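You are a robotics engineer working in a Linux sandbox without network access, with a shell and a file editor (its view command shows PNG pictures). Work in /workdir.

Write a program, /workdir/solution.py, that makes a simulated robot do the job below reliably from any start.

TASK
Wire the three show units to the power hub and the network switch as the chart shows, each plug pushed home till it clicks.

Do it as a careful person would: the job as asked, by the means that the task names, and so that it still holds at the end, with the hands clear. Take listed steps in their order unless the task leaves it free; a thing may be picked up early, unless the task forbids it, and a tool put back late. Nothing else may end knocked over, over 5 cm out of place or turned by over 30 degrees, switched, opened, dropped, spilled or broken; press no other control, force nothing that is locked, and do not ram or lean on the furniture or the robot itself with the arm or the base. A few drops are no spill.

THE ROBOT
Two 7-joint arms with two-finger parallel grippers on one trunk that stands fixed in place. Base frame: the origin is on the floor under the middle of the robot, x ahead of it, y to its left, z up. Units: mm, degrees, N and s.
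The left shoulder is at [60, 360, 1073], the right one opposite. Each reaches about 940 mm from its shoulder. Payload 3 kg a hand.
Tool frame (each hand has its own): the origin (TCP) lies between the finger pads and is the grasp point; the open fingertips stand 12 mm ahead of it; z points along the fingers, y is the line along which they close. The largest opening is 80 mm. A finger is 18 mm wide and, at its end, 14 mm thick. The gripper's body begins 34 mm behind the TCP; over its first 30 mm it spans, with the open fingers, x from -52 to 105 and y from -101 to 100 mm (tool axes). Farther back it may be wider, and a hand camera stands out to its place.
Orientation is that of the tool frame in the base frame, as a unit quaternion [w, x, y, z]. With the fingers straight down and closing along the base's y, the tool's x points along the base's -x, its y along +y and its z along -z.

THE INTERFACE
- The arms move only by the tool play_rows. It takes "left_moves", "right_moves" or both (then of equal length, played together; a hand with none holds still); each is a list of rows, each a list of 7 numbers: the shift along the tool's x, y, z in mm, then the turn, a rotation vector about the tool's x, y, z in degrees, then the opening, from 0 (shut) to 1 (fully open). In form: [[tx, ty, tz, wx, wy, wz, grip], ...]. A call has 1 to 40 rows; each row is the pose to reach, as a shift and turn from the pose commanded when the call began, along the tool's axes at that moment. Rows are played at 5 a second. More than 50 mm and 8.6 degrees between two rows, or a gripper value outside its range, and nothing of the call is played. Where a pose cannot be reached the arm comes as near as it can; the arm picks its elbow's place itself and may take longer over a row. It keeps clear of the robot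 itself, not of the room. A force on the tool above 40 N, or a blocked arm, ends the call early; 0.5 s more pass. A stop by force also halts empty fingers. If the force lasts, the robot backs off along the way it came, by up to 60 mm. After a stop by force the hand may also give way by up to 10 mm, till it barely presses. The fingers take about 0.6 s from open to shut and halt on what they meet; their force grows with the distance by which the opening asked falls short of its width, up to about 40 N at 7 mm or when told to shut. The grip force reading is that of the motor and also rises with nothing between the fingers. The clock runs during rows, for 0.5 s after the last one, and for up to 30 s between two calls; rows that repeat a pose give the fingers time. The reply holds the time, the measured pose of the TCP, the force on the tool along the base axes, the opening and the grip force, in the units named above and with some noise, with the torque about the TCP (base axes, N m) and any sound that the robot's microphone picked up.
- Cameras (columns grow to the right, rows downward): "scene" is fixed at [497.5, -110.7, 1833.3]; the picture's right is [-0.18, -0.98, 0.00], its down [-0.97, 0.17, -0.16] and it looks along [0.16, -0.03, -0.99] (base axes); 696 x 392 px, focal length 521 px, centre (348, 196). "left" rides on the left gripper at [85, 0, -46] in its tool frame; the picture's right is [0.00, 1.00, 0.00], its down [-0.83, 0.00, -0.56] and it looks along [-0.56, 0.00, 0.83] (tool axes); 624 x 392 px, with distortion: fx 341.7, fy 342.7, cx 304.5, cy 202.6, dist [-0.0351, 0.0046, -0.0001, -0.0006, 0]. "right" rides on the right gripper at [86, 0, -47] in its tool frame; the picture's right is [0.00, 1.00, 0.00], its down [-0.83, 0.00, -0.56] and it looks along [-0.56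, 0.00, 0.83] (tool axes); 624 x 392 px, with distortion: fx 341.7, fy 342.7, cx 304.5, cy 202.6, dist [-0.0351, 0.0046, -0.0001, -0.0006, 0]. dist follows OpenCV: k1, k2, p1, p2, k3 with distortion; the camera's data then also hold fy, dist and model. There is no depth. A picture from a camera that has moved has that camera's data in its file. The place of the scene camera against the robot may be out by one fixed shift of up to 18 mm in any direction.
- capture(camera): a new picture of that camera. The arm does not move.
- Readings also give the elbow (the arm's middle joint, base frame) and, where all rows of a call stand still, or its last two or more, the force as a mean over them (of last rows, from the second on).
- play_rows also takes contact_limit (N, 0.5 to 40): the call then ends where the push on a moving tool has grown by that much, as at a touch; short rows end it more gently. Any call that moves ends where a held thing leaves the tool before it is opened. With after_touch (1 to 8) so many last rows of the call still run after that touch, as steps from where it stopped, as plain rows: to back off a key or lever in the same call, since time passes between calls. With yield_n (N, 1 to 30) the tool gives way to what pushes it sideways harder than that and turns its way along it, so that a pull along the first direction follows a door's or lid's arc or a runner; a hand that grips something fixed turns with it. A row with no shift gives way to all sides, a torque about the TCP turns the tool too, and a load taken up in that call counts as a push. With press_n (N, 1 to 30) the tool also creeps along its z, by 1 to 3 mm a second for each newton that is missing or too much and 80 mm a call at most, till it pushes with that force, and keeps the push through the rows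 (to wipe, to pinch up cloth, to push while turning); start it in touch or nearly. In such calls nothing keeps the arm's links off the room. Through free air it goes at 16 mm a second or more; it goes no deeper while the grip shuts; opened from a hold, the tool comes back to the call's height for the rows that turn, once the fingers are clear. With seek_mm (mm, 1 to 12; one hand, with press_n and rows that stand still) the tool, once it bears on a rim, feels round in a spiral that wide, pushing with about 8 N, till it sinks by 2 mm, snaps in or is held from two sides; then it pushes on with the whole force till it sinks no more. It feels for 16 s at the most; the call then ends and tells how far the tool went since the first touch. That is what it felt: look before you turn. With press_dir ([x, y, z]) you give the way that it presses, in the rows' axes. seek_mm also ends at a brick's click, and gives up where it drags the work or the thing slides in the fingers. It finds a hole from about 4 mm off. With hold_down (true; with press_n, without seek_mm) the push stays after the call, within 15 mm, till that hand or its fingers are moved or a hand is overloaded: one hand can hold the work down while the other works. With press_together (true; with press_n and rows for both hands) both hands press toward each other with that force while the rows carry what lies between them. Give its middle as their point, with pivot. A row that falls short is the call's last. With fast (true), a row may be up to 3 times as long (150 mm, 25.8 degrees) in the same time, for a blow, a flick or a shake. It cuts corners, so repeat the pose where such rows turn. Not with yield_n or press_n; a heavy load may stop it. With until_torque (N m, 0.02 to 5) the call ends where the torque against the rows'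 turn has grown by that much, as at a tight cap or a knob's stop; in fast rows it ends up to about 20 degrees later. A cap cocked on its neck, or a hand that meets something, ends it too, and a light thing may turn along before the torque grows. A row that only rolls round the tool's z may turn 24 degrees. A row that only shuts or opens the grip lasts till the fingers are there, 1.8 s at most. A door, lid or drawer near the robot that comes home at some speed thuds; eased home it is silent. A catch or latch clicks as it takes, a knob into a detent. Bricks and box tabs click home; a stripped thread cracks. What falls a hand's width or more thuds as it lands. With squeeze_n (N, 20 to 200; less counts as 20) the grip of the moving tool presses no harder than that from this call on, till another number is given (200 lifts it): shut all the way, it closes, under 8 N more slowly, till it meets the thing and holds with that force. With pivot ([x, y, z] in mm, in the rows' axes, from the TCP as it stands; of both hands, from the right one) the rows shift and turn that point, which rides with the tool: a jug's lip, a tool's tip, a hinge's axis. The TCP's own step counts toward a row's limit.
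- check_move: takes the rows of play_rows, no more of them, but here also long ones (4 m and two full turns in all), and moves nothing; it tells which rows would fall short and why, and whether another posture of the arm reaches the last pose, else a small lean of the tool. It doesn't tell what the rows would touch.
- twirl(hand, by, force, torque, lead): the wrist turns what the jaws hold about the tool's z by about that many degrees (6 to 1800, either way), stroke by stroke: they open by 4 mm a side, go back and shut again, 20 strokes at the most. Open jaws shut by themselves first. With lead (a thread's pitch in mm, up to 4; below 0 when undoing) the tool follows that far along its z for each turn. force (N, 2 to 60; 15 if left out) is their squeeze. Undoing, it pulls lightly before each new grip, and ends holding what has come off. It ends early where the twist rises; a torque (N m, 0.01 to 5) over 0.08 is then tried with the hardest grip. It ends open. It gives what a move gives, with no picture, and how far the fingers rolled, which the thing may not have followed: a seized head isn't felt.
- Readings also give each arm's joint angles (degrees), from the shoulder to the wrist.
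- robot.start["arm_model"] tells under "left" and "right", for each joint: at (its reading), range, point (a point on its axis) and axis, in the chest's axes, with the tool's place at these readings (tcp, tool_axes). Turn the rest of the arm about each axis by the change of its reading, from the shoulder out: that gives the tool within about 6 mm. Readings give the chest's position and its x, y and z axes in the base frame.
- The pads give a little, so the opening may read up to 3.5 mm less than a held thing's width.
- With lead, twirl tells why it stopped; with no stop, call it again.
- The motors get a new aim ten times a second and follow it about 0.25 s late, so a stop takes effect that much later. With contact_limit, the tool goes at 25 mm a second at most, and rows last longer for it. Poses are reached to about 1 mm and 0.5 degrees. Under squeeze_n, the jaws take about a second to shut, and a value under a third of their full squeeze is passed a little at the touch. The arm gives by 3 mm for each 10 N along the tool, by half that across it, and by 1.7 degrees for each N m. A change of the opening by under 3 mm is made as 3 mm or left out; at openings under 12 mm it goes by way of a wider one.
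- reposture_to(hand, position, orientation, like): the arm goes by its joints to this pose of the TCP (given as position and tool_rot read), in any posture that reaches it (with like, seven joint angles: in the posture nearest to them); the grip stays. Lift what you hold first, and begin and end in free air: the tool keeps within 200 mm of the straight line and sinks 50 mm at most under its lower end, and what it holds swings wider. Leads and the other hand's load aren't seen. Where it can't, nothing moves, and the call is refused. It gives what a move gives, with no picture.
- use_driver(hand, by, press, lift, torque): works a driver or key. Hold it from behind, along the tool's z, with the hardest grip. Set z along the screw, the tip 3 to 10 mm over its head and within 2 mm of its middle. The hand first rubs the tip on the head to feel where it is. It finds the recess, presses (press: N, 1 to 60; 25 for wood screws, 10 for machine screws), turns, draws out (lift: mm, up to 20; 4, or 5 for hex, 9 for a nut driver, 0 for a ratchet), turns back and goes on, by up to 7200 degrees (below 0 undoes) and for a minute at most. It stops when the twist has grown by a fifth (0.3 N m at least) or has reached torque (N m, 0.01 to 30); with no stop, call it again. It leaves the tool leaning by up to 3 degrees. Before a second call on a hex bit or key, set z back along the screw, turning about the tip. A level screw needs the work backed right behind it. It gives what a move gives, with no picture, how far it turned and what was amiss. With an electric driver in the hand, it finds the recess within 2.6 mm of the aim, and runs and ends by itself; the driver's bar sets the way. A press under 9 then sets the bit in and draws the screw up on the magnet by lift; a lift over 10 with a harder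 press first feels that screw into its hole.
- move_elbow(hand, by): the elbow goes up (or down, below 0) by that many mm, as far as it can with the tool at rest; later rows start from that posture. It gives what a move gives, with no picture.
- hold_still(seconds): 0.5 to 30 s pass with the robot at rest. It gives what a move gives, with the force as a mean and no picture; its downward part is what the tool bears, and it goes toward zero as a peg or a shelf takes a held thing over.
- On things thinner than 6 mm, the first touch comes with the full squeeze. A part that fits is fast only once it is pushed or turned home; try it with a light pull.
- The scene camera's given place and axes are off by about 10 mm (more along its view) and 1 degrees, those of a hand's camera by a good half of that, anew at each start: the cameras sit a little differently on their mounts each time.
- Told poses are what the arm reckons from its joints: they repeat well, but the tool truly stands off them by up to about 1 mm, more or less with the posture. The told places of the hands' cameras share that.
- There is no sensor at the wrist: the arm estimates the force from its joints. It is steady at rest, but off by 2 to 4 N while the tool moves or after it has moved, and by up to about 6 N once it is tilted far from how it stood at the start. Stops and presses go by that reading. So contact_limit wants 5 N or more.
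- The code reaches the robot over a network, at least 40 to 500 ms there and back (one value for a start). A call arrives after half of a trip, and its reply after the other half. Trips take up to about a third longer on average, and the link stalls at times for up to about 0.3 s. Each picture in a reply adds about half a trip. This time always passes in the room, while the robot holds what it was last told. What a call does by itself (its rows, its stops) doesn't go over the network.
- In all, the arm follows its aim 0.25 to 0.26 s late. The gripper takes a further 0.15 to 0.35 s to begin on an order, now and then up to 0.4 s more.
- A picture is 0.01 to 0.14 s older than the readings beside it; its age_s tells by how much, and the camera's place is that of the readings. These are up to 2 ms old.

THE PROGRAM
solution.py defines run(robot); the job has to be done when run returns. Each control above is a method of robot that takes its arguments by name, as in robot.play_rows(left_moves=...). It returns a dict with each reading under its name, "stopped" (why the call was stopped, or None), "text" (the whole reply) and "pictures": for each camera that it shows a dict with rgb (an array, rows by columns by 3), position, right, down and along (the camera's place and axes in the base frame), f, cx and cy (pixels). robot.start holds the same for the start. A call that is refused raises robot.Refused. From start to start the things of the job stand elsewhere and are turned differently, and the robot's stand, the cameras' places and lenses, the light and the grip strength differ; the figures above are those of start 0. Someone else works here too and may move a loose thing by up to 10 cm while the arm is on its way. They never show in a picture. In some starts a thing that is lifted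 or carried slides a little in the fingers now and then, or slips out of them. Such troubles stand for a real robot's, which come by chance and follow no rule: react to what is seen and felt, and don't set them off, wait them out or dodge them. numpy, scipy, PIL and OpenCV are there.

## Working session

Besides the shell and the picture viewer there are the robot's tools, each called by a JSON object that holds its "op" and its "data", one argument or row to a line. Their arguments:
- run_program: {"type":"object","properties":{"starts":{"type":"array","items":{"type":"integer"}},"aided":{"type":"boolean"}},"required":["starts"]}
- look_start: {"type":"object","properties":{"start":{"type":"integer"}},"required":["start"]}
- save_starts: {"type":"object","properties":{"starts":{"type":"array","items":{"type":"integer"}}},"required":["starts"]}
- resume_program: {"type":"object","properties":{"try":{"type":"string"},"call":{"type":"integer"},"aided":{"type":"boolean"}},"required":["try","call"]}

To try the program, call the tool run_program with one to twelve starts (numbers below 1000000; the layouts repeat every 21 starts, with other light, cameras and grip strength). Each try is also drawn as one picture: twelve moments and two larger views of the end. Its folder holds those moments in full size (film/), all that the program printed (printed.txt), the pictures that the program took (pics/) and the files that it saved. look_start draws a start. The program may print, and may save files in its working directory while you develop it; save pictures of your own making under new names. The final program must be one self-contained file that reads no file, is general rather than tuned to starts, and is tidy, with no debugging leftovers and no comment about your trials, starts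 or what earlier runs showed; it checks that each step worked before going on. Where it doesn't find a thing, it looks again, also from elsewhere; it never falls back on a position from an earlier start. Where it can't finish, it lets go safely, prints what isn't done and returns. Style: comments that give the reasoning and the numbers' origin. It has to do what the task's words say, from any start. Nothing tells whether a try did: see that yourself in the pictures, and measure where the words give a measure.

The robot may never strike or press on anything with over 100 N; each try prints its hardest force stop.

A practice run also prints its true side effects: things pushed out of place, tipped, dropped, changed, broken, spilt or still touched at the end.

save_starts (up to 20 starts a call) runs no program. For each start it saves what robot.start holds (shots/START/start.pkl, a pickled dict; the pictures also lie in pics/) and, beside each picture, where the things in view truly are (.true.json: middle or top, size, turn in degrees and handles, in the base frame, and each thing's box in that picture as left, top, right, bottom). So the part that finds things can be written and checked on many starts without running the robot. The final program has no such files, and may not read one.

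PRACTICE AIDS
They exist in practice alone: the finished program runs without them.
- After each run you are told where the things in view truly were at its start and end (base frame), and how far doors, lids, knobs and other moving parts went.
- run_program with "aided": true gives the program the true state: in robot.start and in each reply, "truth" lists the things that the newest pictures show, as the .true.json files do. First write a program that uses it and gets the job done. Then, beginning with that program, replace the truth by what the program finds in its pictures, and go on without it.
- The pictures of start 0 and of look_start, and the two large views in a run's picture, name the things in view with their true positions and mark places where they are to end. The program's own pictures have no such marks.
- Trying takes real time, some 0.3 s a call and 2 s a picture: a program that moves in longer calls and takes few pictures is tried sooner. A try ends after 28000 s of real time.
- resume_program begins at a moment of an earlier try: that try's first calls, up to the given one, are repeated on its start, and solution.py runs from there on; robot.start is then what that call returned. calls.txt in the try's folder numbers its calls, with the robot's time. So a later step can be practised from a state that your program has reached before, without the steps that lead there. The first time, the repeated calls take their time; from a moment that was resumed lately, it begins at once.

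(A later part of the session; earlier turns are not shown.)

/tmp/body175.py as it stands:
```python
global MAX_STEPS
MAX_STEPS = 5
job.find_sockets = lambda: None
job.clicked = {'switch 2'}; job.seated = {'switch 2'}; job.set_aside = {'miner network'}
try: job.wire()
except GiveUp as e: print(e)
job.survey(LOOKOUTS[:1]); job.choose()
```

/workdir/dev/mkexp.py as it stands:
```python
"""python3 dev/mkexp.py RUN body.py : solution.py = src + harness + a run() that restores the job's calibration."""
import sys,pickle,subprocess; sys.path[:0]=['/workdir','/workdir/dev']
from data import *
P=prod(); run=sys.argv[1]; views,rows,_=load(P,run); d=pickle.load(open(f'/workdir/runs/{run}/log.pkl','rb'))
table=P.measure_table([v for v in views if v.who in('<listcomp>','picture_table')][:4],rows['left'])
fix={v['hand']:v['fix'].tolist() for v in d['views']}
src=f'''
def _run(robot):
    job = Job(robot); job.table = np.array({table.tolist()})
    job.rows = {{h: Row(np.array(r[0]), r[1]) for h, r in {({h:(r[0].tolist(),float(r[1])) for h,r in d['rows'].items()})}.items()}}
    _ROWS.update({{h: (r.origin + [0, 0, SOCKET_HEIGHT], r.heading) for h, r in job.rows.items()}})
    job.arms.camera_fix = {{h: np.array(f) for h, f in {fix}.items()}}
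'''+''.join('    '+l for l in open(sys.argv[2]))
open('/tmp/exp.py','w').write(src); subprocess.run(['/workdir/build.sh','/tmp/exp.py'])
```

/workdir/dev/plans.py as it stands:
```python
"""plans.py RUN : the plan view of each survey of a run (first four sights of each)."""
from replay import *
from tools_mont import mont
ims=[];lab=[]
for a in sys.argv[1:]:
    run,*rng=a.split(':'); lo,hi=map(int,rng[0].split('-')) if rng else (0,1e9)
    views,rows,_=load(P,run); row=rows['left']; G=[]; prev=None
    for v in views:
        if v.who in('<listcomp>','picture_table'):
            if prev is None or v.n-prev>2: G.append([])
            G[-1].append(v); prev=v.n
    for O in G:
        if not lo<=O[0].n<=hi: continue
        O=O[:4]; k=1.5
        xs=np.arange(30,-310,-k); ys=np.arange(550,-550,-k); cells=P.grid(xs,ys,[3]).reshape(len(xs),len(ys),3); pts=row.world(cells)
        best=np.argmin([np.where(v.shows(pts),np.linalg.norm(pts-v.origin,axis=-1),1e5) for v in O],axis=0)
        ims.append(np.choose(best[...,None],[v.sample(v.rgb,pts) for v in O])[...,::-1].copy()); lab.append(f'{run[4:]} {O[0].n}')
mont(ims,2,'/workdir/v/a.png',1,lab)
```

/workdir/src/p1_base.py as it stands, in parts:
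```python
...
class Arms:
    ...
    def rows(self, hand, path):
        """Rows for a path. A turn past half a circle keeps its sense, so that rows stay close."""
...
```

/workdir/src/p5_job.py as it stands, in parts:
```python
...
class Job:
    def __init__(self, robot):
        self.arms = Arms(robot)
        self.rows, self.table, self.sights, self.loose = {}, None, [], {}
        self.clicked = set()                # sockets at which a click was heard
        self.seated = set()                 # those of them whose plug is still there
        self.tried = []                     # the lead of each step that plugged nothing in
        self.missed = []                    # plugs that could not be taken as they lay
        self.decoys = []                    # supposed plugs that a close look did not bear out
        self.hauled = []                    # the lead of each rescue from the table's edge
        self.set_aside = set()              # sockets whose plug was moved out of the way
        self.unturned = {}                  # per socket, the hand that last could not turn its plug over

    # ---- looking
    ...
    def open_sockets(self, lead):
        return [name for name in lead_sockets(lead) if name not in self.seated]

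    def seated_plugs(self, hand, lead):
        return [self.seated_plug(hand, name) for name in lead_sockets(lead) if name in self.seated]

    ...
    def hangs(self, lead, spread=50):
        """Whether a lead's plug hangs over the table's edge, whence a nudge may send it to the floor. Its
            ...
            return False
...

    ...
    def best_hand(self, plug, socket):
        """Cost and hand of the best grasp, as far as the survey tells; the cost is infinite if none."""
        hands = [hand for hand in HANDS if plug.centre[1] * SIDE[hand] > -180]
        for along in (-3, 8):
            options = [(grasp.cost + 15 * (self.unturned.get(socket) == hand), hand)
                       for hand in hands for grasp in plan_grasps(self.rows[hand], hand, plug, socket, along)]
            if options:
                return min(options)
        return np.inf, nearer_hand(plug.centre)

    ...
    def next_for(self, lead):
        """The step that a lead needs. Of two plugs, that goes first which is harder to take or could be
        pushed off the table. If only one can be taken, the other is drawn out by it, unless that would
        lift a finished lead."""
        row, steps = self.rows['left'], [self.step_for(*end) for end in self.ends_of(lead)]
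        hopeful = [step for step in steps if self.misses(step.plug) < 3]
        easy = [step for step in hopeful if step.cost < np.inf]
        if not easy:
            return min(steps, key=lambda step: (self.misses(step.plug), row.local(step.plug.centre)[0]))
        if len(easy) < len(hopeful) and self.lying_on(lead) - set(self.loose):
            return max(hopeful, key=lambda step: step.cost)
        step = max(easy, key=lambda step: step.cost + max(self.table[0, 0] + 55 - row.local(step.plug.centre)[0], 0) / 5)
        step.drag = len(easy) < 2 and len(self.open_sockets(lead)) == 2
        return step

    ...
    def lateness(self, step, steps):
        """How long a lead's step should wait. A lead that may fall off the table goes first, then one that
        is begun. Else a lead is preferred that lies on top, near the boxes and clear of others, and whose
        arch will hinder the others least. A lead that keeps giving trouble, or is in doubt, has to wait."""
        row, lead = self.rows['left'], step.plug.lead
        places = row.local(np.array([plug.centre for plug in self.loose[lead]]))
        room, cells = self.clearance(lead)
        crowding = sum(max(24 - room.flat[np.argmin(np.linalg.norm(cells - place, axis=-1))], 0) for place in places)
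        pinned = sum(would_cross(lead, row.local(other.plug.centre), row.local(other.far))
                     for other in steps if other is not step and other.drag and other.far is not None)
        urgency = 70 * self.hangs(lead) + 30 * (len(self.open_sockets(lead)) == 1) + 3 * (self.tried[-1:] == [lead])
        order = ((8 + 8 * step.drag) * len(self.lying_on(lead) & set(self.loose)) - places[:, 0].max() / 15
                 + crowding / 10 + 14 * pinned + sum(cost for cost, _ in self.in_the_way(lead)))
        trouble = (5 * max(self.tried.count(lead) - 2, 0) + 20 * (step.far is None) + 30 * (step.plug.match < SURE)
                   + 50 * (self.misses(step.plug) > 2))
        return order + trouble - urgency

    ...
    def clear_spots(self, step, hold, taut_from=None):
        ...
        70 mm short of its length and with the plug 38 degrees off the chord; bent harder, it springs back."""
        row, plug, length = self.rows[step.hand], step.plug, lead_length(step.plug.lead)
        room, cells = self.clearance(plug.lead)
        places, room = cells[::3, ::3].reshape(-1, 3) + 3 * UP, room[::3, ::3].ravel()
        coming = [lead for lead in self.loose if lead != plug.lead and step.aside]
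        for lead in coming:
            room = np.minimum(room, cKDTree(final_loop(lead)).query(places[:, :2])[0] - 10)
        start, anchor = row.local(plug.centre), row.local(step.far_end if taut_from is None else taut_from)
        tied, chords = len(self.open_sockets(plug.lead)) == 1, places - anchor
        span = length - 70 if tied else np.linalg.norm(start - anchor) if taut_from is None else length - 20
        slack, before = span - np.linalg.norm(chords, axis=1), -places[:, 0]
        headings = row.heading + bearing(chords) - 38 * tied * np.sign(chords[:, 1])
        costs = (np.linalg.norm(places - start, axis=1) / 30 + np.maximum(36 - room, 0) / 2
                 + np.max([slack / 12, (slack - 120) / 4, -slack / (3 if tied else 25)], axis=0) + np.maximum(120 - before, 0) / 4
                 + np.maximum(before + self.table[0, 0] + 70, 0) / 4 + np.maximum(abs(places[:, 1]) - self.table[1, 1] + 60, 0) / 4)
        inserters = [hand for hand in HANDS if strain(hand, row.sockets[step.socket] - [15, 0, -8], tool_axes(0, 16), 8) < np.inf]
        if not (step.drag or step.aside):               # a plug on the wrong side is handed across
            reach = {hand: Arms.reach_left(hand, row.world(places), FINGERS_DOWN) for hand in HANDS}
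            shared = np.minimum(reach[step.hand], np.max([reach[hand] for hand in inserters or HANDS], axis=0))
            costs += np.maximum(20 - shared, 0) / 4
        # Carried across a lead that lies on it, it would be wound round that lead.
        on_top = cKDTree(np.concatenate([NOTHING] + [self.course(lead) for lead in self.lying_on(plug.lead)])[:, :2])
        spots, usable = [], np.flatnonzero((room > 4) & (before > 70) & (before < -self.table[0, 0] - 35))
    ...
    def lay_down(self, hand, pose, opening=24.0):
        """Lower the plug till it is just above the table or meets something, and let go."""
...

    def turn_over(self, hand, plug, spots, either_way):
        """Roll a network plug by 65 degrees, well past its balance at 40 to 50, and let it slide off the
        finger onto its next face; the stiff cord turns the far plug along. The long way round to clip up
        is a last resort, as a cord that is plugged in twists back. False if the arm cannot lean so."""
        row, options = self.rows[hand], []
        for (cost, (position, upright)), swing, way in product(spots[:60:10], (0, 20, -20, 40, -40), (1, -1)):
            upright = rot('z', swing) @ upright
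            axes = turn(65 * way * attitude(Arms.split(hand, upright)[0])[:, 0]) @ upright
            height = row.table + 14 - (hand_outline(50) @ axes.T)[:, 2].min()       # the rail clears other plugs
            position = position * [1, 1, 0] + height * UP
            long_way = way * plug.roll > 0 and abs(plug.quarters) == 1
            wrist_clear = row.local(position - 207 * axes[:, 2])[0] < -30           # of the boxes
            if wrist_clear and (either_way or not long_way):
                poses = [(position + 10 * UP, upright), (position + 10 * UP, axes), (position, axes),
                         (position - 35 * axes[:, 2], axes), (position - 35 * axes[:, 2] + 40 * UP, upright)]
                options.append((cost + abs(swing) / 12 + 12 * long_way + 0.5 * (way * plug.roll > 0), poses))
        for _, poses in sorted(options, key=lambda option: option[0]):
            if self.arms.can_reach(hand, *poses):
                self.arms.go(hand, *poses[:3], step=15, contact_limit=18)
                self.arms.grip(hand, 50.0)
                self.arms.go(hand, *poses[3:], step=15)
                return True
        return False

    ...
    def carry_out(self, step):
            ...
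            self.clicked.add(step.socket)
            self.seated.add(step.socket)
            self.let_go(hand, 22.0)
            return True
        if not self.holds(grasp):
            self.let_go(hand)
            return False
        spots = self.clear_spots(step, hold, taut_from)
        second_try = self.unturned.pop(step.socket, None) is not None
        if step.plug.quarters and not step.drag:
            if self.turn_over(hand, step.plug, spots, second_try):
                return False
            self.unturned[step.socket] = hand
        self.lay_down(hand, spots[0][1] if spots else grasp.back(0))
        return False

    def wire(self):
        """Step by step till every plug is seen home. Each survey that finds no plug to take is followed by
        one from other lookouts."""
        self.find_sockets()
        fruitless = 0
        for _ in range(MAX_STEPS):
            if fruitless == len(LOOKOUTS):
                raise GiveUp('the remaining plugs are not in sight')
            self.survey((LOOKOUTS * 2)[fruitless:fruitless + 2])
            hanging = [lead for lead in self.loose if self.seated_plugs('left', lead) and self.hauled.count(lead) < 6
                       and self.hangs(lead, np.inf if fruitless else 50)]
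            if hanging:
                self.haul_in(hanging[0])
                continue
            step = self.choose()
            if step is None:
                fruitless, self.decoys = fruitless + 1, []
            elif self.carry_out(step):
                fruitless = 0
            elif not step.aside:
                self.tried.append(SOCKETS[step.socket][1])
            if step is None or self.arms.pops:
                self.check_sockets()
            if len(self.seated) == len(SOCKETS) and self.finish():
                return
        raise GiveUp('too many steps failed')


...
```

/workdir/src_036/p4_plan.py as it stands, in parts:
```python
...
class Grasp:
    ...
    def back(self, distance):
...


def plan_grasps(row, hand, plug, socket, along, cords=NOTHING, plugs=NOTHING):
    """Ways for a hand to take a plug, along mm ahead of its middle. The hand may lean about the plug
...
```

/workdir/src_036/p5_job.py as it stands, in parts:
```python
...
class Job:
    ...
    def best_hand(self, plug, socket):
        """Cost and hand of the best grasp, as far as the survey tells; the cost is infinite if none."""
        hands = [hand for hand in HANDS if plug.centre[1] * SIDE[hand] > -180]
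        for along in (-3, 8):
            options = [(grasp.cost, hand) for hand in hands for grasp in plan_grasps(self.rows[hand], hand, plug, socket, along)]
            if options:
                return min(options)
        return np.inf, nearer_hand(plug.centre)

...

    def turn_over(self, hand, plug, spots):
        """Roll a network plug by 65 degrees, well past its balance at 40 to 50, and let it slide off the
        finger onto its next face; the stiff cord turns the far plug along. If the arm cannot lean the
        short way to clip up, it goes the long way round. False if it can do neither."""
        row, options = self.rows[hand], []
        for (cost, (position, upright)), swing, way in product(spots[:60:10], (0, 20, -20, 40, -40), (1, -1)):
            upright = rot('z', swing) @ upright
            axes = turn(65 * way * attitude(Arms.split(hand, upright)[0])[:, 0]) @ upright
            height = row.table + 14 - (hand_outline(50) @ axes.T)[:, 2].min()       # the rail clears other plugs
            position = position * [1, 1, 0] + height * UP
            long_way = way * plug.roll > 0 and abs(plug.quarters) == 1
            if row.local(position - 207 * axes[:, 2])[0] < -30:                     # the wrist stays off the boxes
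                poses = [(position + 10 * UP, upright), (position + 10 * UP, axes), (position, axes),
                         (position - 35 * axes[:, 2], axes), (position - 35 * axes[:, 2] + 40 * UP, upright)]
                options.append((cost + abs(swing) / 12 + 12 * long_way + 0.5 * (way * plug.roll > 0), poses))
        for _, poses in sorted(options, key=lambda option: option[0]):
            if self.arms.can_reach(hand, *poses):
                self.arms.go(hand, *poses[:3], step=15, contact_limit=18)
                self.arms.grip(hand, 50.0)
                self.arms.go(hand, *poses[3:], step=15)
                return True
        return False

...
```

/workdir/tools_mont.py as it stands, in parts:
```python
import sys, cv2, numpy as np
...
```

```bash
cd /workdir && python3 dev/steps.py 040_start175 | cut -c1-170; grep -v " pic \|look_closely\|picture_table\|touch_down" runs/040_start175/log.txt | sed -n 12,80p | cut -c1-150; cd dev; python3 plans.py 040_start175
```

```text
== 040_start175
  34 L green[691 52 745] h47 m0.44 -> node network | z749.0 t-4.0 r-64 m0.80 | p12 r14 w11.5 q3.7 move c11.0 gap12.0 lay_down
  66 R green[686 50 745] h55 m0.43 -> node network | z749.9 t-7.6 r-61 m0.77 | p2 r16 w11.5 q4.9 move c10.6 gap12.0 turn_over
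  88 L green[655 53 745] h63 m0.47 -> node network | z753.3 t-6.5 r-57 m0.79 | p3 r16 w11.5 q5.0 move c11.1 gap13.9
 107 L green[656 52 745] h62 m0.46 -> node network | z752.6 t-6.6 r-58 m0.78 | p10 r0 w4.4 q5.0 move c11.2 gap3.4 lay_down
[138 t=740] too many steps failed
 144 R green[696 19 745] h36 m0.42 -> node network
[144 t=747] END real 304 cpu 23
41 check left ['every row is in reach']
## [41 t=589] grasp left [682.9 48.7 757.4] h39 p12 r14 w11.5 q3.7 move c11.0
45 pick left  t 598.5 [683.6, 47.6, 759.6] F [0.5, -2.3, 1.9] gap 12.0  Jl50,60,-26,9,67
46 pick left {'contact_limit': 16} t 602.5 [664.7, 22.5, 822.2] F [0.5, -1.7, -0.3] gap 12.0  Jl53,46,-25,13,66
47 check left ['left hand would fall short: row 4, 5, 6, 7, 8 (row 4: the arm is stretched; short by 2.0 mm and 23.0 degrees; another posture of the a
48 check left ['left hand would fall short: row 3, 4, 5, 6, 7, 8 (row 3: the arm is stretched; short by 1.0 mm and 7.0 degrees; another posture of the
49 check left ['left hand would fall short: row 3, 4, 5, 6, 7, 8 (row 3: the arm is stretched; short by 0.0 mm and 17.0 degrees; another posture of th
50 check left ['left hand would fall short: row 5, 6, 7, 8 (row 5: the arm is stretched; short by 1.0 mm and 12.0 degrees; another posture of the arm 
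51 check left ['left hand would fall short: row 3, 4, 5, 6, 7, 8 (row 3: the arm is stretched; short by 1.0 mm and 14.0 degrees; another posture of th
52 check left ['left hand would fall short: row 4, 5, 6, 7 (row 4: the arm is stretched; short by 0.0 mm and 12.0 degrees; another posture of the arm 
53 check left ['left hand would fall short: row 3, 4, 5, 6, 7, 8 (row 3: the arm is stretched; short by 1.0 mm and 9.0 degrees; another posture of the
54 check left ['left hand would fall short: row 8, 9 (row 8: joint 7 at its end (1 is at the shoulder); short by 35.0 mm and 0.0 degrees; another post
55 check left ['left hand would fall short: row 4, 5, 6, 7 (row 4: the arm is stretched; short by 1.0 mm and 4.0 degrees; another posture of the arm r
56 lay_down left {'contact_limit': 14} t 607.4 [679.5, 43.2, 810.6] F [-0.4, -0.3, -0.1] gap 11.8  Jl57,54,-34,15,98
57 lay_down left  t 609.0 [679.7, 42.7, 778.7] F [0.4, -0.7, 1.5] gap 11.8  Jl56,57,-33,16,99
58 lay_down left {'contact_limit': 7} t 611.6 [679.3, 43.4, 759.3] F [1.2, -1.2, 1.3] gap 11.8  Jl56,59,-32,16,99
59 let_go left  t 613.4 [679.5, 43.3, 758.9] F [2.0, -0.9, 2.2] gap 23.8  Jl55,60,-32,16,99
60 withdraw left  t 615.5 [676.3, 35.1, 848.7] F [0.3, -0.7, 0.7] gap 23.8  Jl59,51,-36,15,98
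## [66 t=622] step right green[686.6 50.1 745.4] h55 t0.0 r0 m0.43 -> node network c1.1
## [72 t=633] measured green[683.7 52.2 749.9] h45 t-7.6 r-61 m0.77
73 check right ['every row is in reach']
## [73 t=633] grasp right [682.7 48.5 757.2] h42 p2 r16 w11.5 q4.9 move c10.6
77 pick right  t 642.1 [683.2, 48.8, 759.1] F [-1.0, -1.1, 3.6] gap 12.0  Jr38,62,-12,33,-31
78 pick right {'contact_limit': 16} t 646.0 [671.4, 24.4, 823.0] F [0.2, 0.5, -0.7] gap 12.0  Jr50,47,-21,28,-30
79 check right ['every row is in reach']
80 turn_over right {'contact_limit': 18} t 651.1 [681.2, 35.2, 833.7] F [-0.4, 0.0, -0.6] gap 12.0  Jr16,60,5,65,-43
81 turn_over right  t 652.9 [681.0, 35.3, 833.5] F [-0.3, 0.0, -0.4] gap 50.0  Jr16,60,5,65,-43
82 turn_over right  t 656.6 [694.8, 6.0, 886.7] F [-0.8, 0.3, -0.4] gap 50.0  Jr50,42,-24,25,-20
## [88 t=663] step left green[655.4 53.3 745.4] h63 t0.0 r0 m0.47 -> node network c0.0
## [94 t=674] measured green[651.6 55.6 753.3] h53 t-6.5 r-57 m0.79
95 check left ['every row is in reach']
## [95 t=674] grasp left [651.0 51.7 760.3] h51 p3 r16 w11.5 q5.0 move c11.1
99 pick left  t 683.4 [651.6, 51.7, 760.8] F [0.7, -1.7, 1.4] gap 13.9  Jl45,57,-22,14,73
100 let_go left  t 685.2 [651.5, 51.7, 761.5] F [0.3, -1.3, 2.6] gap 21.9  Jl45,57,-22,14,73
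101 withdraw left  t 687.1 [656.4, 45.2, 848.5] F [-0.2, -0.5, -0.1] gap 21.9  Jl46,49,-23,12,74
## [107 t=694] step left green[656.8 52.2 745.4] h62 t0.0 r0 m0.46 -> node network c0.0
108 park right  t 699.7 [596.6, -375.7, 946.7] F [-0.5, 0.9, 1.0] gap 80.0  Jr47,15,-50,14,-12
## [114 t=707] measured green[652.8 54.6 752.6] h52 t-6.6 r-58 m0.78
119 check left ['every row is in reach']
## [119 t=712] grasp left [631.2 27.0 763.4] h52 p10 r0 w4.4 q5.0 move c11.2
123 pick left  t 721.1 [630.7, 27.0, 763.5] F [1.8, -0.5, 0.1] gap 3.4  Jl52,48,-22,11,80
124 pick left {'contact_limit': 16} t 724.8 [612.8, 3.3, 823.9] F [0.5, -1.4, -0.2] gap 3.4  Jl56,41,-24,8,83
125 check left ['left hand would fall short: row 3, 4, 5, 6, 7, 8 (row 3: the arm is stretched; short by 1.0 mm and 14.0 degrees; another posture of t
126 check left ['left hand would fall short: row 4, 5, 6, 7, 8 (row 4: the arm is stretched; short by 0.0 mm and 21.0 degrees; another posture of the 
127 check left ['left hand would fall short: row 4, 5, 6, 7 (row 4: the arm is stretched; short by 2.0 mm and 16.0 degrees; another posture of the arm
128 check left ['left hand would fall short: row 3, 4, 5, 6, 7, 8 (row 3: the arm is stretched; short by 0.0 mm and 6.0 degrees; another posture of th
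129 check left ['left hand would fall short: row 3, 4, 5, 6, 7, 8 (row 3: the arm is stretched; short by 1.0 mm and 6.0 degrees; another posture of th
130 check left ['left hand would fall short: row 3, 4, 5, 6, 7, 8 (row 3: the arm is stretched; short by 1.0 mm and 5.0 degrees; another posture of th
131 check left ['left hand would fall short: row 4, 5, 6, 7 (row 4: the arm is stretched; short by 0.0 mm and 18.0 degrees; another posture of the arm
132 check left ['left hand would fall short: row 4, 5, 6, 7, 8 (row 4: the arm is stretched; short by 1.0 mm and 23.0 degrees; another posture of the 
133 check left ['left hand would fall short: row 4, 5, 6, 7 (row 4: the arm is stretched; short by 1.0 mm and 12.0 degrees; another posture of the arm
134 lay_down left {'contact_limit': 14} t 731.5 [683.0, -6.0, 808.1] F [0.3, -1.5, 0.1] gap 3.2  Jl51,55,-25,14,100
135 lay_down left  t 733.1 [684.2, -6.1, 774.5] F [0.4, -0.4, -0.8] gap 3.2  Jl50,59,-24,15,101
136 lay_down left {'contact_limit': 7} t 735.7 [682.1, -5.8, 756.0] F [-0.1, -0.6, -0.5] gap 3.2  Jl50,61,-24,15,101
137 let_go left  t 737.4 [682.2, -5.7, 756.1] F [-0.1, -0.7, -0.5] gap 24.3  Jl50,61,-24,15,101
138 withdraw left  t 739.6 [681.7, -10.8, 849.4] F [0.1, -1.4, 0.6] gap 24.3  Jl53,52,-28,14,100
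## [138 t=740] too many steps failed
## [144 t=747] step right green[696.1 19.1 745.4] h36 t0.0 r0 m0.42 -> node network c1.1
## [144 t=747] END real 304 cpu 23
```

View /workdir/v/a.png

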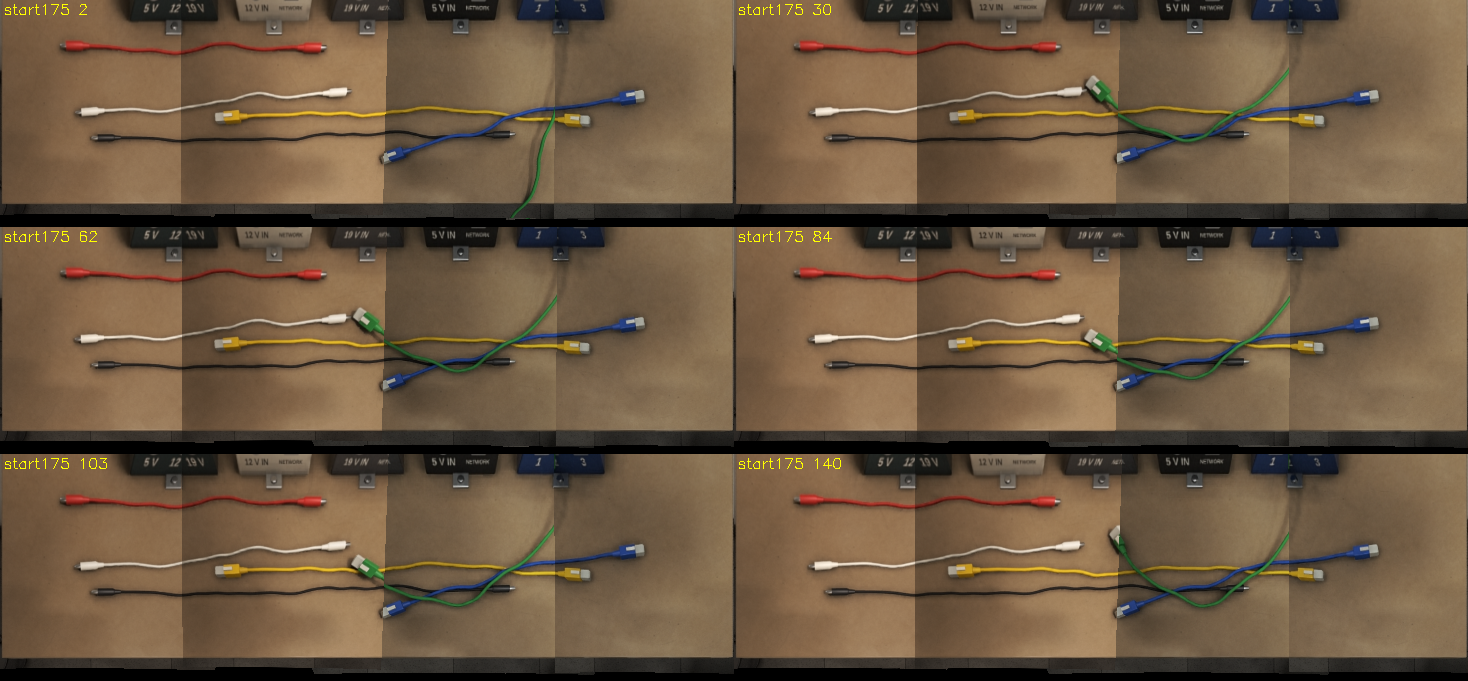

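```bash
cd /workdir && python3 - <<'E'
p='src/p5_job.py'; s=open(p).read()
def rep(old,new):
    global s
    assert s.count(old)==1,(s.count(old),old); s=s.replace(old,new)
rep('''        costs = (np.linalg.norm(places - start, axis=1) / 30 + np.maximum(36 - room, 0) / 2
                 + np.max([slack / 12, (slack - 120) / 4, -slack / (3 if tied else 25)], axis=0) + np.maximum(120 - before, 0) / 4
''','''        off_boxes = 205 if tied and plug.quarters else 120      # a cord that is bent less twists its plug less
        costs = (np.linalg.norm(places - start, axis=1) / 30 + np.maximum(36 - room, 0) / 2
                 + np.max([slack / 12, (slack - 120) / 4, -slack / (3 if tied else 25)], axis=0) + np.maximum(off_boxes - before, 0) / 4
''')
open(p,'w').write(s)
E
cd dev; python3 t41.py 038_start175:34 019_start175:99 017_start152:134; cd ..; python3 dev/mkexp.py 019_start175 /tmp/body175.py
```

```text
038_start175:34 green[689.6 55.8 749.0] h42 t-4.6 r-61 m0.00 left tied
   left 186 best spot 14.9 [598.  57. 753.] 75 [(np.float64(19.9), 0, 60, -214, array([598.,  57., 833.]), 57), (np.float64(21.8), 6, 40, 127, array([586.,  63., 833.]), 8)]
   right 293 best spot 14.5 [599.  57. 754.] 454 [(np.float64(16.1), 0, -20, 66, array([599.,  57., 834.]), 28), (np.float64(17.2), 3, -20, 83, array([581., -63., 834.]), 19)]
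019_start175:99 green[682.5 -65.4 747.1] h10 t-3.2 r-90 m0.00 left tied
   left 180 best spot 18.2 [610.  45. 753.] 92 [(np.float64(22.7), 3, 40, 143, array([586., -69., 833.]), 31), (np.float64(23.2), 0, 60, -214, array([610.,  45., 833.]), 47)]
   right 297 best spot 12.2 [593. -87. 754.] 470 [(np.float64(15.6), 0, -40, 66, array([593., -87., 834.]), 63), (np.float64(15.9), 9, -20, 84, array([575., -63., 834.]), 18)]
017_start152:134 green[676.8 -2.8 747.8] h34 t0.3 r-78 m0.00 right tied
   left 182 best spot 17.4 [627.   3. 753.] 43 [(np.float64(22.4), 0, 60, 142, array([627.,   3., 832.]), 25), (np.float64(26.9), 12, 40, 135, array([567., -39., 832.]), 42)]
   right 297 best spot 17.5 [627.   2. 754.] 455 [(np.float64(20.8), 0, -40, 43, array([627.,   2., 833.]), 86), (np.float64(21.8), 6, -20, 74, array([567., -34., 833.]), 37)]
```

{"op": "resume_program", "data": {
  "try": "019_start175",
  "call": 279
}}

```text
start 175: the program ran to its end; ended at 810 s after 189 calls; force stops 0; side effects: none; picture: runs/041_start175/film.png
truly, at the start (base frame, mm): red power lead middle [758.0, 311.0, 743.0]; red power plug middle [760.0, 489.0, 745.0], turned 0.0 degrees; red power plug middle [757.0, 133.0, 745.0], turned 180.0 degrees; blue network lead middle [681.0, -180.0, 743.0]; blue network plug middle [682.0, -359.0, 746.0], turned -180.0 degrees; blue network plug middle [681.0, 0.0, 746.0], turned 0.0 degrees; white power lead middle [676.0, 281.0, 743.0]; white power plug middle [690.0, 96.0, 745.0], turned -176.0 degrees; white power plug middle [662.0, 466.0, 745.0], turned 4.0 degrees; yellow network lead middle [658.0, -3.0, 743.0]; yellow network plug middle [653.0, 254.0, 746.0], turned 5.0 degrees; yellow network plug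 middle [647.0, -260.0, 746.0], turned 177.0 degrees; black power lead middle [625.0, 153.0, 742.0]; black power plug middle [623.0, 449.0, 745.0], turned 1.0 degrees; black power plug middle [628.0, -143.0, 745.0], turned -179.0 degrees; green network lead middle [790.0, -253.0, 745.0]
truly, at the end (base frame, mm): red power lead middle [758.0, 311.0, 743.0]; red power plug middle [760.0, 489.0, 745.0], turned 0.0 degrees; red power plug middle [757.0, 133.0, 745.0], turned 180.0 degrees; blue network lead middle [646.0, -167.0, 746.0]; blue network plug middle [681.0, -342.0, 746.0], turned -172.0 degrees; blue network plug middle [597.0, 6.0, 747.0], turned 18.0 degrees; white power lead middle [676.0, 281.0, 743.0]; white power plug middle [690.0, 96.0, 745.0], turned -176.0 degrees; white power plug middle [662.0, 466.0, 745.0], turned 4.0 degrees; yellow network lead middle [659.0, -5.0, 743.0]; yellow network plug middle [653.0, 252.0, 746.0], turned 5.0 degrees; yellow network plug middle [647.0, -262.0, 746.0], turned 177.0 degrees; black power lead middle [622.0, 146.0, 742.0]; black power plug middle [623.0, 442.0, 745.0], turned 1.0 degrees; black power plug middle [627.0, -150.0, 745.0], turned -176.0 degrees; green network lead middle [622.0, -145.0, 756.0]
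```

```bash
cd /workdir && python3 dev/steps.py 041_start175 | cut -c1-170; grep "turn_over\|lay_down\|measured" runs/041_start175/log.txt | cut -c1-110; cd dev; python3 plans.py 041_start175
```

```text
== 041_start175
  34 L green[690 54 745] h46 m0.43 -> node network | z748.8 t-3.8 r-66 m0.79 | p6 r11 w11.5 q5.0 move c10.8 gap10.3 lay_down
  85 R green[601 59 745] h68 m0.47 -> node network | z748.9 t-4.6 r-65 m0.81 | p5 r11 w11.5 q4.8 move c10.5 gap12.2 turn_over lay_down
 144 L green[619 -26 745] h17 m0.16 -> node network | z754.2 t-22.4 r-73 m0.76 | p-12 r4 w11.5 q5.0 move c10.2 gap12.2 turn_over
[183 t=801] too many steps failed
 189 L green[558 21 745] h60 m0.32 -> node network
[189 t=810] END real 374 cpu 34
24 lay_down right {'contact_limit': 14} t 561.9 [620.4, -89.2, 833.1] F [-1.2, 0.6, -0.2] gap 3.2  Jr73,49,-51
25 lay_down right  t 563.5 [620.0, -89.7, 798.3] F [-1.3, 0.8, 0.6] gap 3.2  Jr71,53,-48,38,96
26 lay_down right {'contact_limit': 7} t 566.1 [620.6, -89.3, 779.7] F [-0.5, 1.2, 0.4] gap 3.2  Jr70,54,-46,4
## [40 t=588] measured green[688.1 56.5 748.8] h41 t-3.8 r-66 m0.79
69 lay_down left {'contact_limit': 14} t 611.0 [597.5, 44.2, 808.9] F [0.8, -0.8, 0.2] gap 10.3  Jl64,44,-34,2
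70 lay_down left  t 612.7 [597.2, 43.6, 775.5] F [1.0, -0.9, -0.1] gap 10.3  Jl62,47,-32,22,106
71 lay_down left {'contact_limit': 7} t 615.2 [597.7, 43.9, 758.3] F [-0.6, 0.1, 1.6] gap 10.3  Jl63,50,-32,25
## [92 t=649] measured green[599.7 56.5 748.9] h70 t-4.6 r-65 m0.81
102 turn_over right {'contact_limit': 18} t 670.9 [575.6, -55.5, 832.7] F [-1.2, 2.8, -1.4] gap 12.2  Jr19,64,
103 turn_over right  t 672.7 [575.6, -55.4, 832.8] F [-1.1, 2.7, -1.4] gap 50.2  Jr19,64,-2,37,-63
104 turn_over right  t 676.5 [605.6, -65.4, 888.0] F [-0.6, 0.1, 0.8] gap 50.2  Jr41,25,-14,24,-72
128 lay_down right {'contact_limit': 14} t 729.5 [619.6, -113.8, 832.6] F [-0.1, 1.1, 1.1] gap 3.0  Jr70,45,-4
129 lay_down right  t 731.1 [619.3, -113.8, 798.7] F [-0.4, -0.1, 2.0] gap 3.0  Jr68,49,-46,35,96
130 lay_down right {'contact_limit': 7} t 733.6 [620.0, -113.5, 780.0] F [-0.4, 1.1, 0.6] gap 3.0  Jr67,51,-44
## [151 t=768] measured green[614.9 -28.0 754.2] h18 t-22.4 r-73 m0.76
180 turn_over left {'contact_limit': 18} t 793.8 [573.3, 65.0, 842.2] F [-1.4, 0.6, -0.8] gap 12.2  Jl63,74,-6
181 turn_over left {'contact_limit': 18} t 795.8 [574.5, 65.3, 832.0] F [-2.4, 1.7, -0.2] gap 12.2  Jl49,77,-6
182 turn_over left  t 797.6 [574.5, 65.2, 832.2] F [-2.5, 1.9, -0.1] gap 50.2  Jl49,77,-60,85,115
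183 turn_over left  t 801.3 [602.4, 80.5, 887.0] F [0.1, 0.6, -0.9] gap 50.2  Jl89,83,-88,75,118
```

View /workdir/v/a.png

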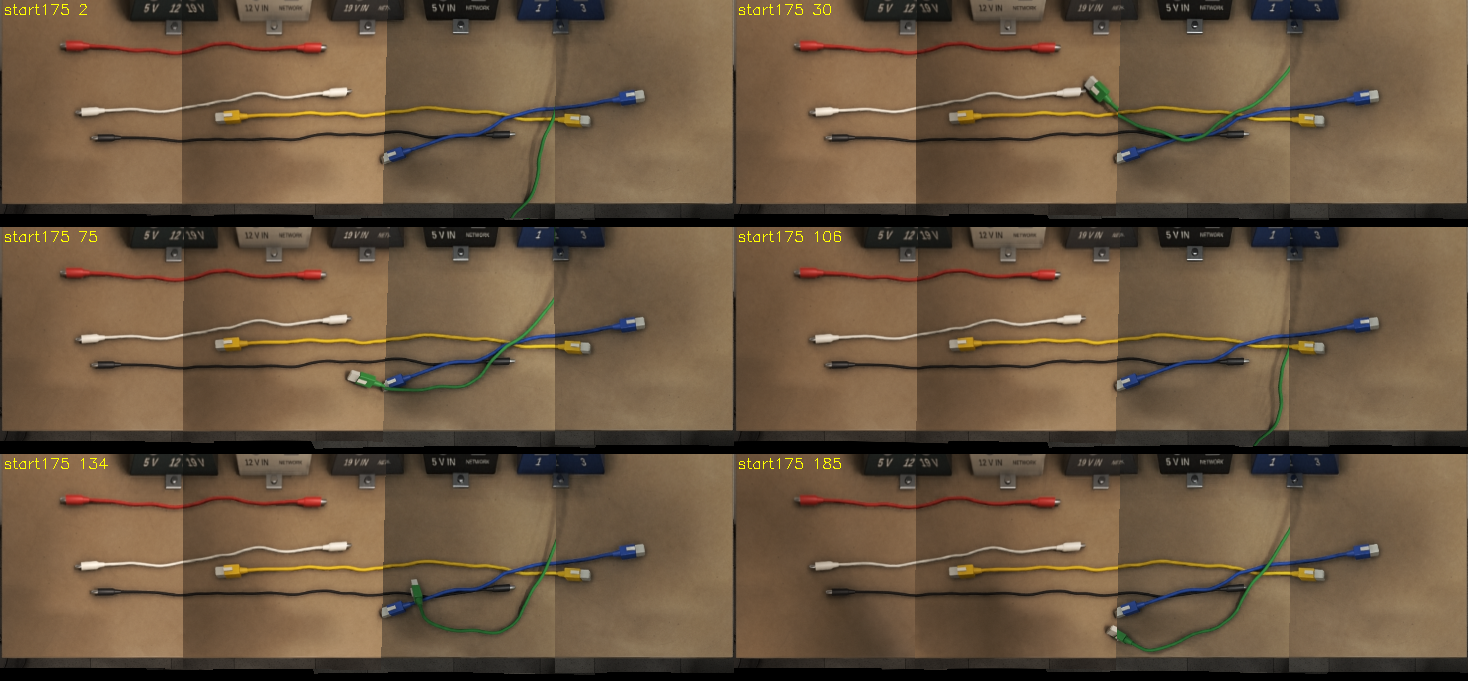

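```bash
cd /workdir && python3 - <<'E'
p='src/p5_job.py'; s=open(p).read()
def rep(old,new):
    global s
    assert s.count(old)==1,(s.count(old),old); s=s.replace(old,new)
rep('''        off_boxes = 205 if tied and plug.quarters else 120      # a cord that is bent less twists its plug less
''','')
rep('np.maximum(off_boxes - before, 0)','np.maximum(120 - before, 0)')
open(p,'w').write(s)
E
python3 dev/seg.py 019_start175 72-100 | cut -c1-140 | grep -v look_closely; sed -i 's/MAX_STEPS = 5/MAX_STEPS = 4/' /tmp/body175.py; python3 dev/mkexp.py 019_start175 /tmp/body175.py
```

```text
## [74 t=135] measured green[815.8 -460.0 745.6] h-80 t-1.1 r1 m0.78
## [75 t=135] grasp right [815.0 -455.8 753.2] h-80 p9 r-0 w14.0 q4.3 DIRECT c0.0
76 touch_down right  [813.9 -449.7 793.1] F [0.3 0.0 -0.3] gap 21.1 
77 touch_down right  [814.6 -453.0 774.9] F [0.1 1.6 1.0] gap 21.1 
78 touch_down right cl8 [815.2 -455.8 753.9] F [-0.9 0.4 1.4] gap 21.1 
79 pick right  [815.1 -455.8 753.9] F [-0.8 0.4 0.1] gap 13.1 
80 pick right cl16 [809.4 -426.2 824.8] F [-1.1 0.1 0.9] gap 13.1 
81 draw_out right cl14 [556.7 -240.3 1090.1] F [-1.1 0.5 -0.1] gap 13.1 
82 push_home right cl14 [760.4 -241.3 782.4] F [0.0 0.1 0.9] gap 13.1 
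83 push_home right cl10 [771.4 -241.2 782.0] F [0.9 0.1 -0.2] gap 13.1 
84 press right {'seek_mm': 5 'press_n': 27} [780.3 -240.5 780.9] F [-3.9 2.2 -1.8] gap 13.1 ['the right tool went since the first touch: [7.
85 press right {'press_n': 27} [786.7 -240.1 781.2] F [-28.5 -2.8 6.1] gap 13.1 ['heard: snap']
86 let_go right  [789.4 -240.1 783.1] F [-8.1 1.8 2.3] gap 22.4 
87 withdraw right  [785.4 -240.9 849.9] F [1.1 0.6 -0.3] gap 22.0 
88 picture_table left+right  [595.9 475.2 946.6] F [0.1 -0.1 -0.4] gap 80.0 
91 picture_table left+right  [596.8 189.8 947.3] F [-0.2 -1.1 0.3] gap 80.0 
94 picture_table left+right  [650.7 190.5 908.6] F [0.8 -0.4 0.4] gap 80.0 
97 picture_table left+right  [650.4 473.7 910.3] F [-0.8 -1.4 -0.3] gap 80.0 
## [99 t=216] step left green[684.9 -65.4 745.4] h9 t0.0 r0 m0.30 -> node network c0.0
100 park right  [596.4 -375.9 947.3] F [0.5 0.8 0.5] gap 79.4 
```

{"op": "resume_program", "data": {
  "try": "019_start175",
  "call": 93
}}

```text
start 175: the program ran to its end; ended at 437 s after 132 calls; force stops 0; side effects: none; picture: runs/042_start175/film.png
truly, at the start (base frame, mm): red power lead middle [758.0, 311.0, 743.0]; red power plug middle [760.0, 489.0, 745.0], turned 0.0 degrees; red power plug middle [757.0, 133.0, 745.0], turned 180.0 degrees; blue network lead middle [681.0, -180.0, 743.0]; blue network plug middle [682.0, -359.0, 746.0], turned -180.0 degrees; blue network plug middle [681.0, 0.0, 746.0], turned 0.0 degrees; white power lead middle [676.0, 281.0, 743.0]; white power plug middle [690.0, 96.0, 745.0], turned -176.0 degrees; white power plug middle [662.0, 466.0, 745.0], turned 4.0 degrees; yellow network lead middle [658.0, -3.0, 743.0]; yellow network plug middle [653.0, 254.0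, 746.0], turned 5.0 degrees; yellow network plug middle [647.0, -260.0, 746.0], turned 177.0 degrees; black power lead middle [625.0, 153.0, 742.0]; black power plug middle [623.0, 449.0, 745.0], turned 1.0 degrees; black power plug middle [628.0, -143.0, 745.0], turned -179.0 degrees; green network lead middle [790.0, -253.0, 745.0]
truly, at the end (base frame, mm): red power lead middle [758.0, 311.0, 743.0]; red power plug middle [760.0, 489.0, 745.0], turned 0.0 degrees; red power plug middle [757.0, 133.0, 745.0], turned 180.0 degrees; blue network lead middle [701.0, -193.0, 763.0]; blue network plug middle [790.0, -280.0, 775.0], turned -90.0 degrees; blue network plug middle [790.0, -114.0, 775.0], turned -90.0 degrees; white power lead middle [676.0, 281.0, 743.0]; white power plug middle [690.0, 96.0, 745.0], turned -176.0 degrees; white power plug middle [662.0, 466.0, 745.0], turned 4.0 degrees; yellow network lead middle [659.0, -5.0, 743.0]; yellow network plug middle [653.0, 252.0, 746.0], turned 5.0 degrees; yellow network plug middle [647.0, -262.0, 746.0], turned 177.0 degrees; black power lead middle [628.0, 153.0, 742.0]; black power plug middle [647.0, 446.0, 745.0], turned -13.0 degrees; black power plug middle [637.0, -142.0, 745.0], turned -173.0 degrees; green network lead middle [703.0, -105.0, 759.0]
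```

```bash
cd /workdir && python3 dev/steps.py 042_start175 | cut -c1-170; grep "turn_over\|lay_down\|measured" runs/042_start175/log.txt | cut -c1-110; cd dev; python3 plans.py 042_start175:0-80
```

```text
== 042_start175
  12 L green[685 -65 745] h10 m0.31 -> node network | z746.9 t-2.8 r-91 m0.79 | p7 r-0 w11.5 q3.8 move c10.3 gap12.2 lay_down
  54 R green[689 46 745] h60 m0.65 -> node network | z746.6 t-2.7 r1 m0.81 | p19 r-0 w14.0 q4.0 D c0.5 gap12.9 SNAP
  84 R blue[600 3 745] h113 m0.80 -> miner network | z746.1 t-2.3 r2 m0.84 | p8 r-0 w14.0 q5.0 D c0.0 gap13.1 SNAP
 108 R blue[686 -385 745] h-72 m0.75 -> switch 3 | z745.7 t-0.6 r-1 m0.84 | p9 r0 w14.0 q4.3 D c0.0 gap13.1 SNAP
[126 t=430] too many steps failed
 132 L yellow[653 251 745] h93 m0.52 -> server network ASIDE
[132 t=436] END real 537 cpu 29
## [19 t=233] measured green[682.3 -65.7 746.9] h10 t-2.8 r-91 m0.79
38 lay_down left {'contact_limit': 14} t 255.7 [688.5, 48.6, 808.6] F [0.4, -1.6, 0.9] gap 12.2  Jl41,49,-16,3
39 lay_down left  t 257.2 [688.1, 48.2, 775.1] F [0.0, -0.9, 0.3] gap 12.2  Jl40,52,-15,4,101
40 lay_down left {'contact_limit': 7} t 259.9 [689.0, 48.6, 757.5] F [1.3, -0.3, 2.0] gap 12.2  Jl40,55,-15,4,
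## [61 t=293] measured green[688.7 45.8 746.6] h61 t-2.7 r1 m0.81
70 press right {'seek_mm': 5, 'press_n': 27} t 317.8 [783.5, 26.0, 783.5] F [-2.0, -1.1, 1.6] gap 12.9 ['the r
## [91 t=349] measured blue[600.1 2.5 746.1] h114 t-2.3 r2 m0.84
100 press right {'seek_mm': 5, 'press_n': 27} t 377.4 [783.0, -114.4, 782.2] F [-3.7, -0.8, 0.4] gap 13.1 ['th
## [115 t=400] measured blue[686.5 -385.4 745.7] h-73 t-0.6 r-1 m0.84
124 press right {'seek_mm': 5, 'press_n': 27} t 426.9 [784.9, -280.4, 782.4] F [-2.7, -0.1, 1.8] gap 13.1 ['th
```

View /workdir/v/a.png

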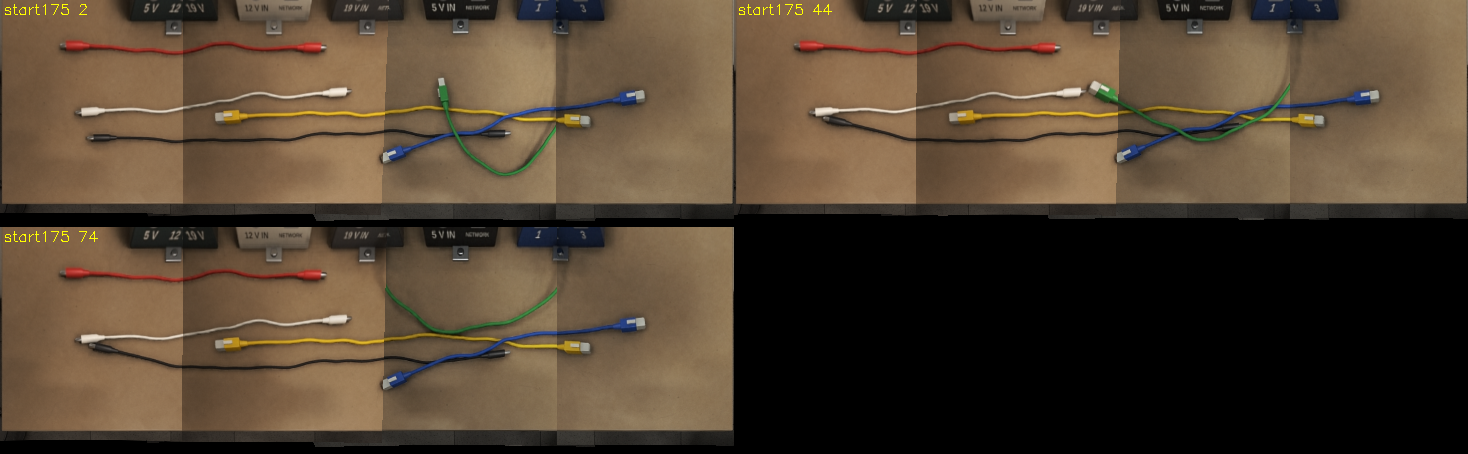

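```bash
cd /workdir && python3 - <<'E'
p='src/p5_job.py'; s=open(p).read()
def rep(old,new):
    global s
    assert s.count(old)==1,(s.count(old),old); s=s.replace(old,new)
rep('''        self.unturned = {}                  # per socket, the hand that last could not turn its plug over
''','''        self.relaid = set()                 # sockets whose plug was last left to right itself
''')
rep('''            options = [(grasp.cost + 15 * (self.unturned.get(socket) == hand), hand)
                       for hand in hands for grasp in plan_grasps(self.rows[hand], hand, plug, socket, along)]
''','''            options = [(grasp.cost, hand) for hand in hands for grasp in plan_grasps(self.rows[hand], hand, plug, socket, along)]
''')
rep('''    def turn_over(self, hand, plug, spots, either_way):
        """Roll a network plug by 65 degrees, well past its balance at 40 to 50, and let it slide off the
        finger onto its next face; the stiff cord turns the far plug along. The long way round to clip up
        is a last resort, as a cord that is plugged in twists back. False if the arm cannot lean so."""
''','''    def turn_over(self, hand, plug, spots):
        """Roll a network plug by 65 degrees, well past its balance at 40 to 50, and let it slide off the
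        finger onto its next face; the stiff cord turns the far plug along. If the arm cannot lean the short
        way to clip up, it goes the long way round, unless the far plug is in: that would twist the cord for
        good. False if it can do neither."""
''')
rep('''            if wrist_clear and (either_way or not long_way):
''','''            if wrist_clear and not (long_way and self.is_tied(plug.lead)):
''')
rep('''        second_try = self.unturned.pop(step.socket, None) is not None
        if step.plug.quarters and not step.drag:
            if self.turn_over(hand, step.plug, spots, second_try):
                return False
            self.unturned[step.socket] = hand
        self.lay_down(hand, spots[0][1] if spots else grasp.back(0))
        return False
''','''        rolled = step.plug.quarters and not step.drag
        if rolled and self.is_tied(seen.lead):          # laid in an easy arc, such a cord mostly rights its plug
            self.relaid ^= {step.socket}
        if not (rolled and step.socket not in self.relaid and self.turn_over(hand, step.plug, spots)):
            self.lay_down(hand, spots[0][1] if spots else grasp.back(0))
        return False
''')
rep('''    def seated_plugs(self, hand, lead):
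''','''    def is_tied(self, lead):
        """Whether one of its plugs is in, and the other not."""
        return len(self.open_sockets(lead)) == 1

    def seated_plugs(self, hand, lead):
''')
rep("30 * (len(self.open_sockets(lead)) == 1)","30 * self.is_tied(lead)")
rep("tied, chords = len(self.open_sockets(plug.lead)) == 1, places - anchor","tied, chords = self.is_tied(plug.lead), places - anchor")
rep("step.drag = len(easy) < 2 and len(self.open_sockets(lead)) == 2","step.drag = len(easy) < 2 and not self.is_tied(lead)")
rep('''            hanging = [lead for lead in self.loose if self.seated_plugs('left', lead) and self.hauled.count(lead) < 6
                       and self.hangs(lead, np.inf if fruitless else 50)]
''','''            hanging = [lead for lead in filter(self.is_tied, self.loose)
                       if self.hauled.count(lead) < 6 and self.hangs(lead, np.inf if fruitless else 50)]
''')
open(p,'w').write(s)
E
./build.sh && cp -r src src_043
```

```text
(no output)
```

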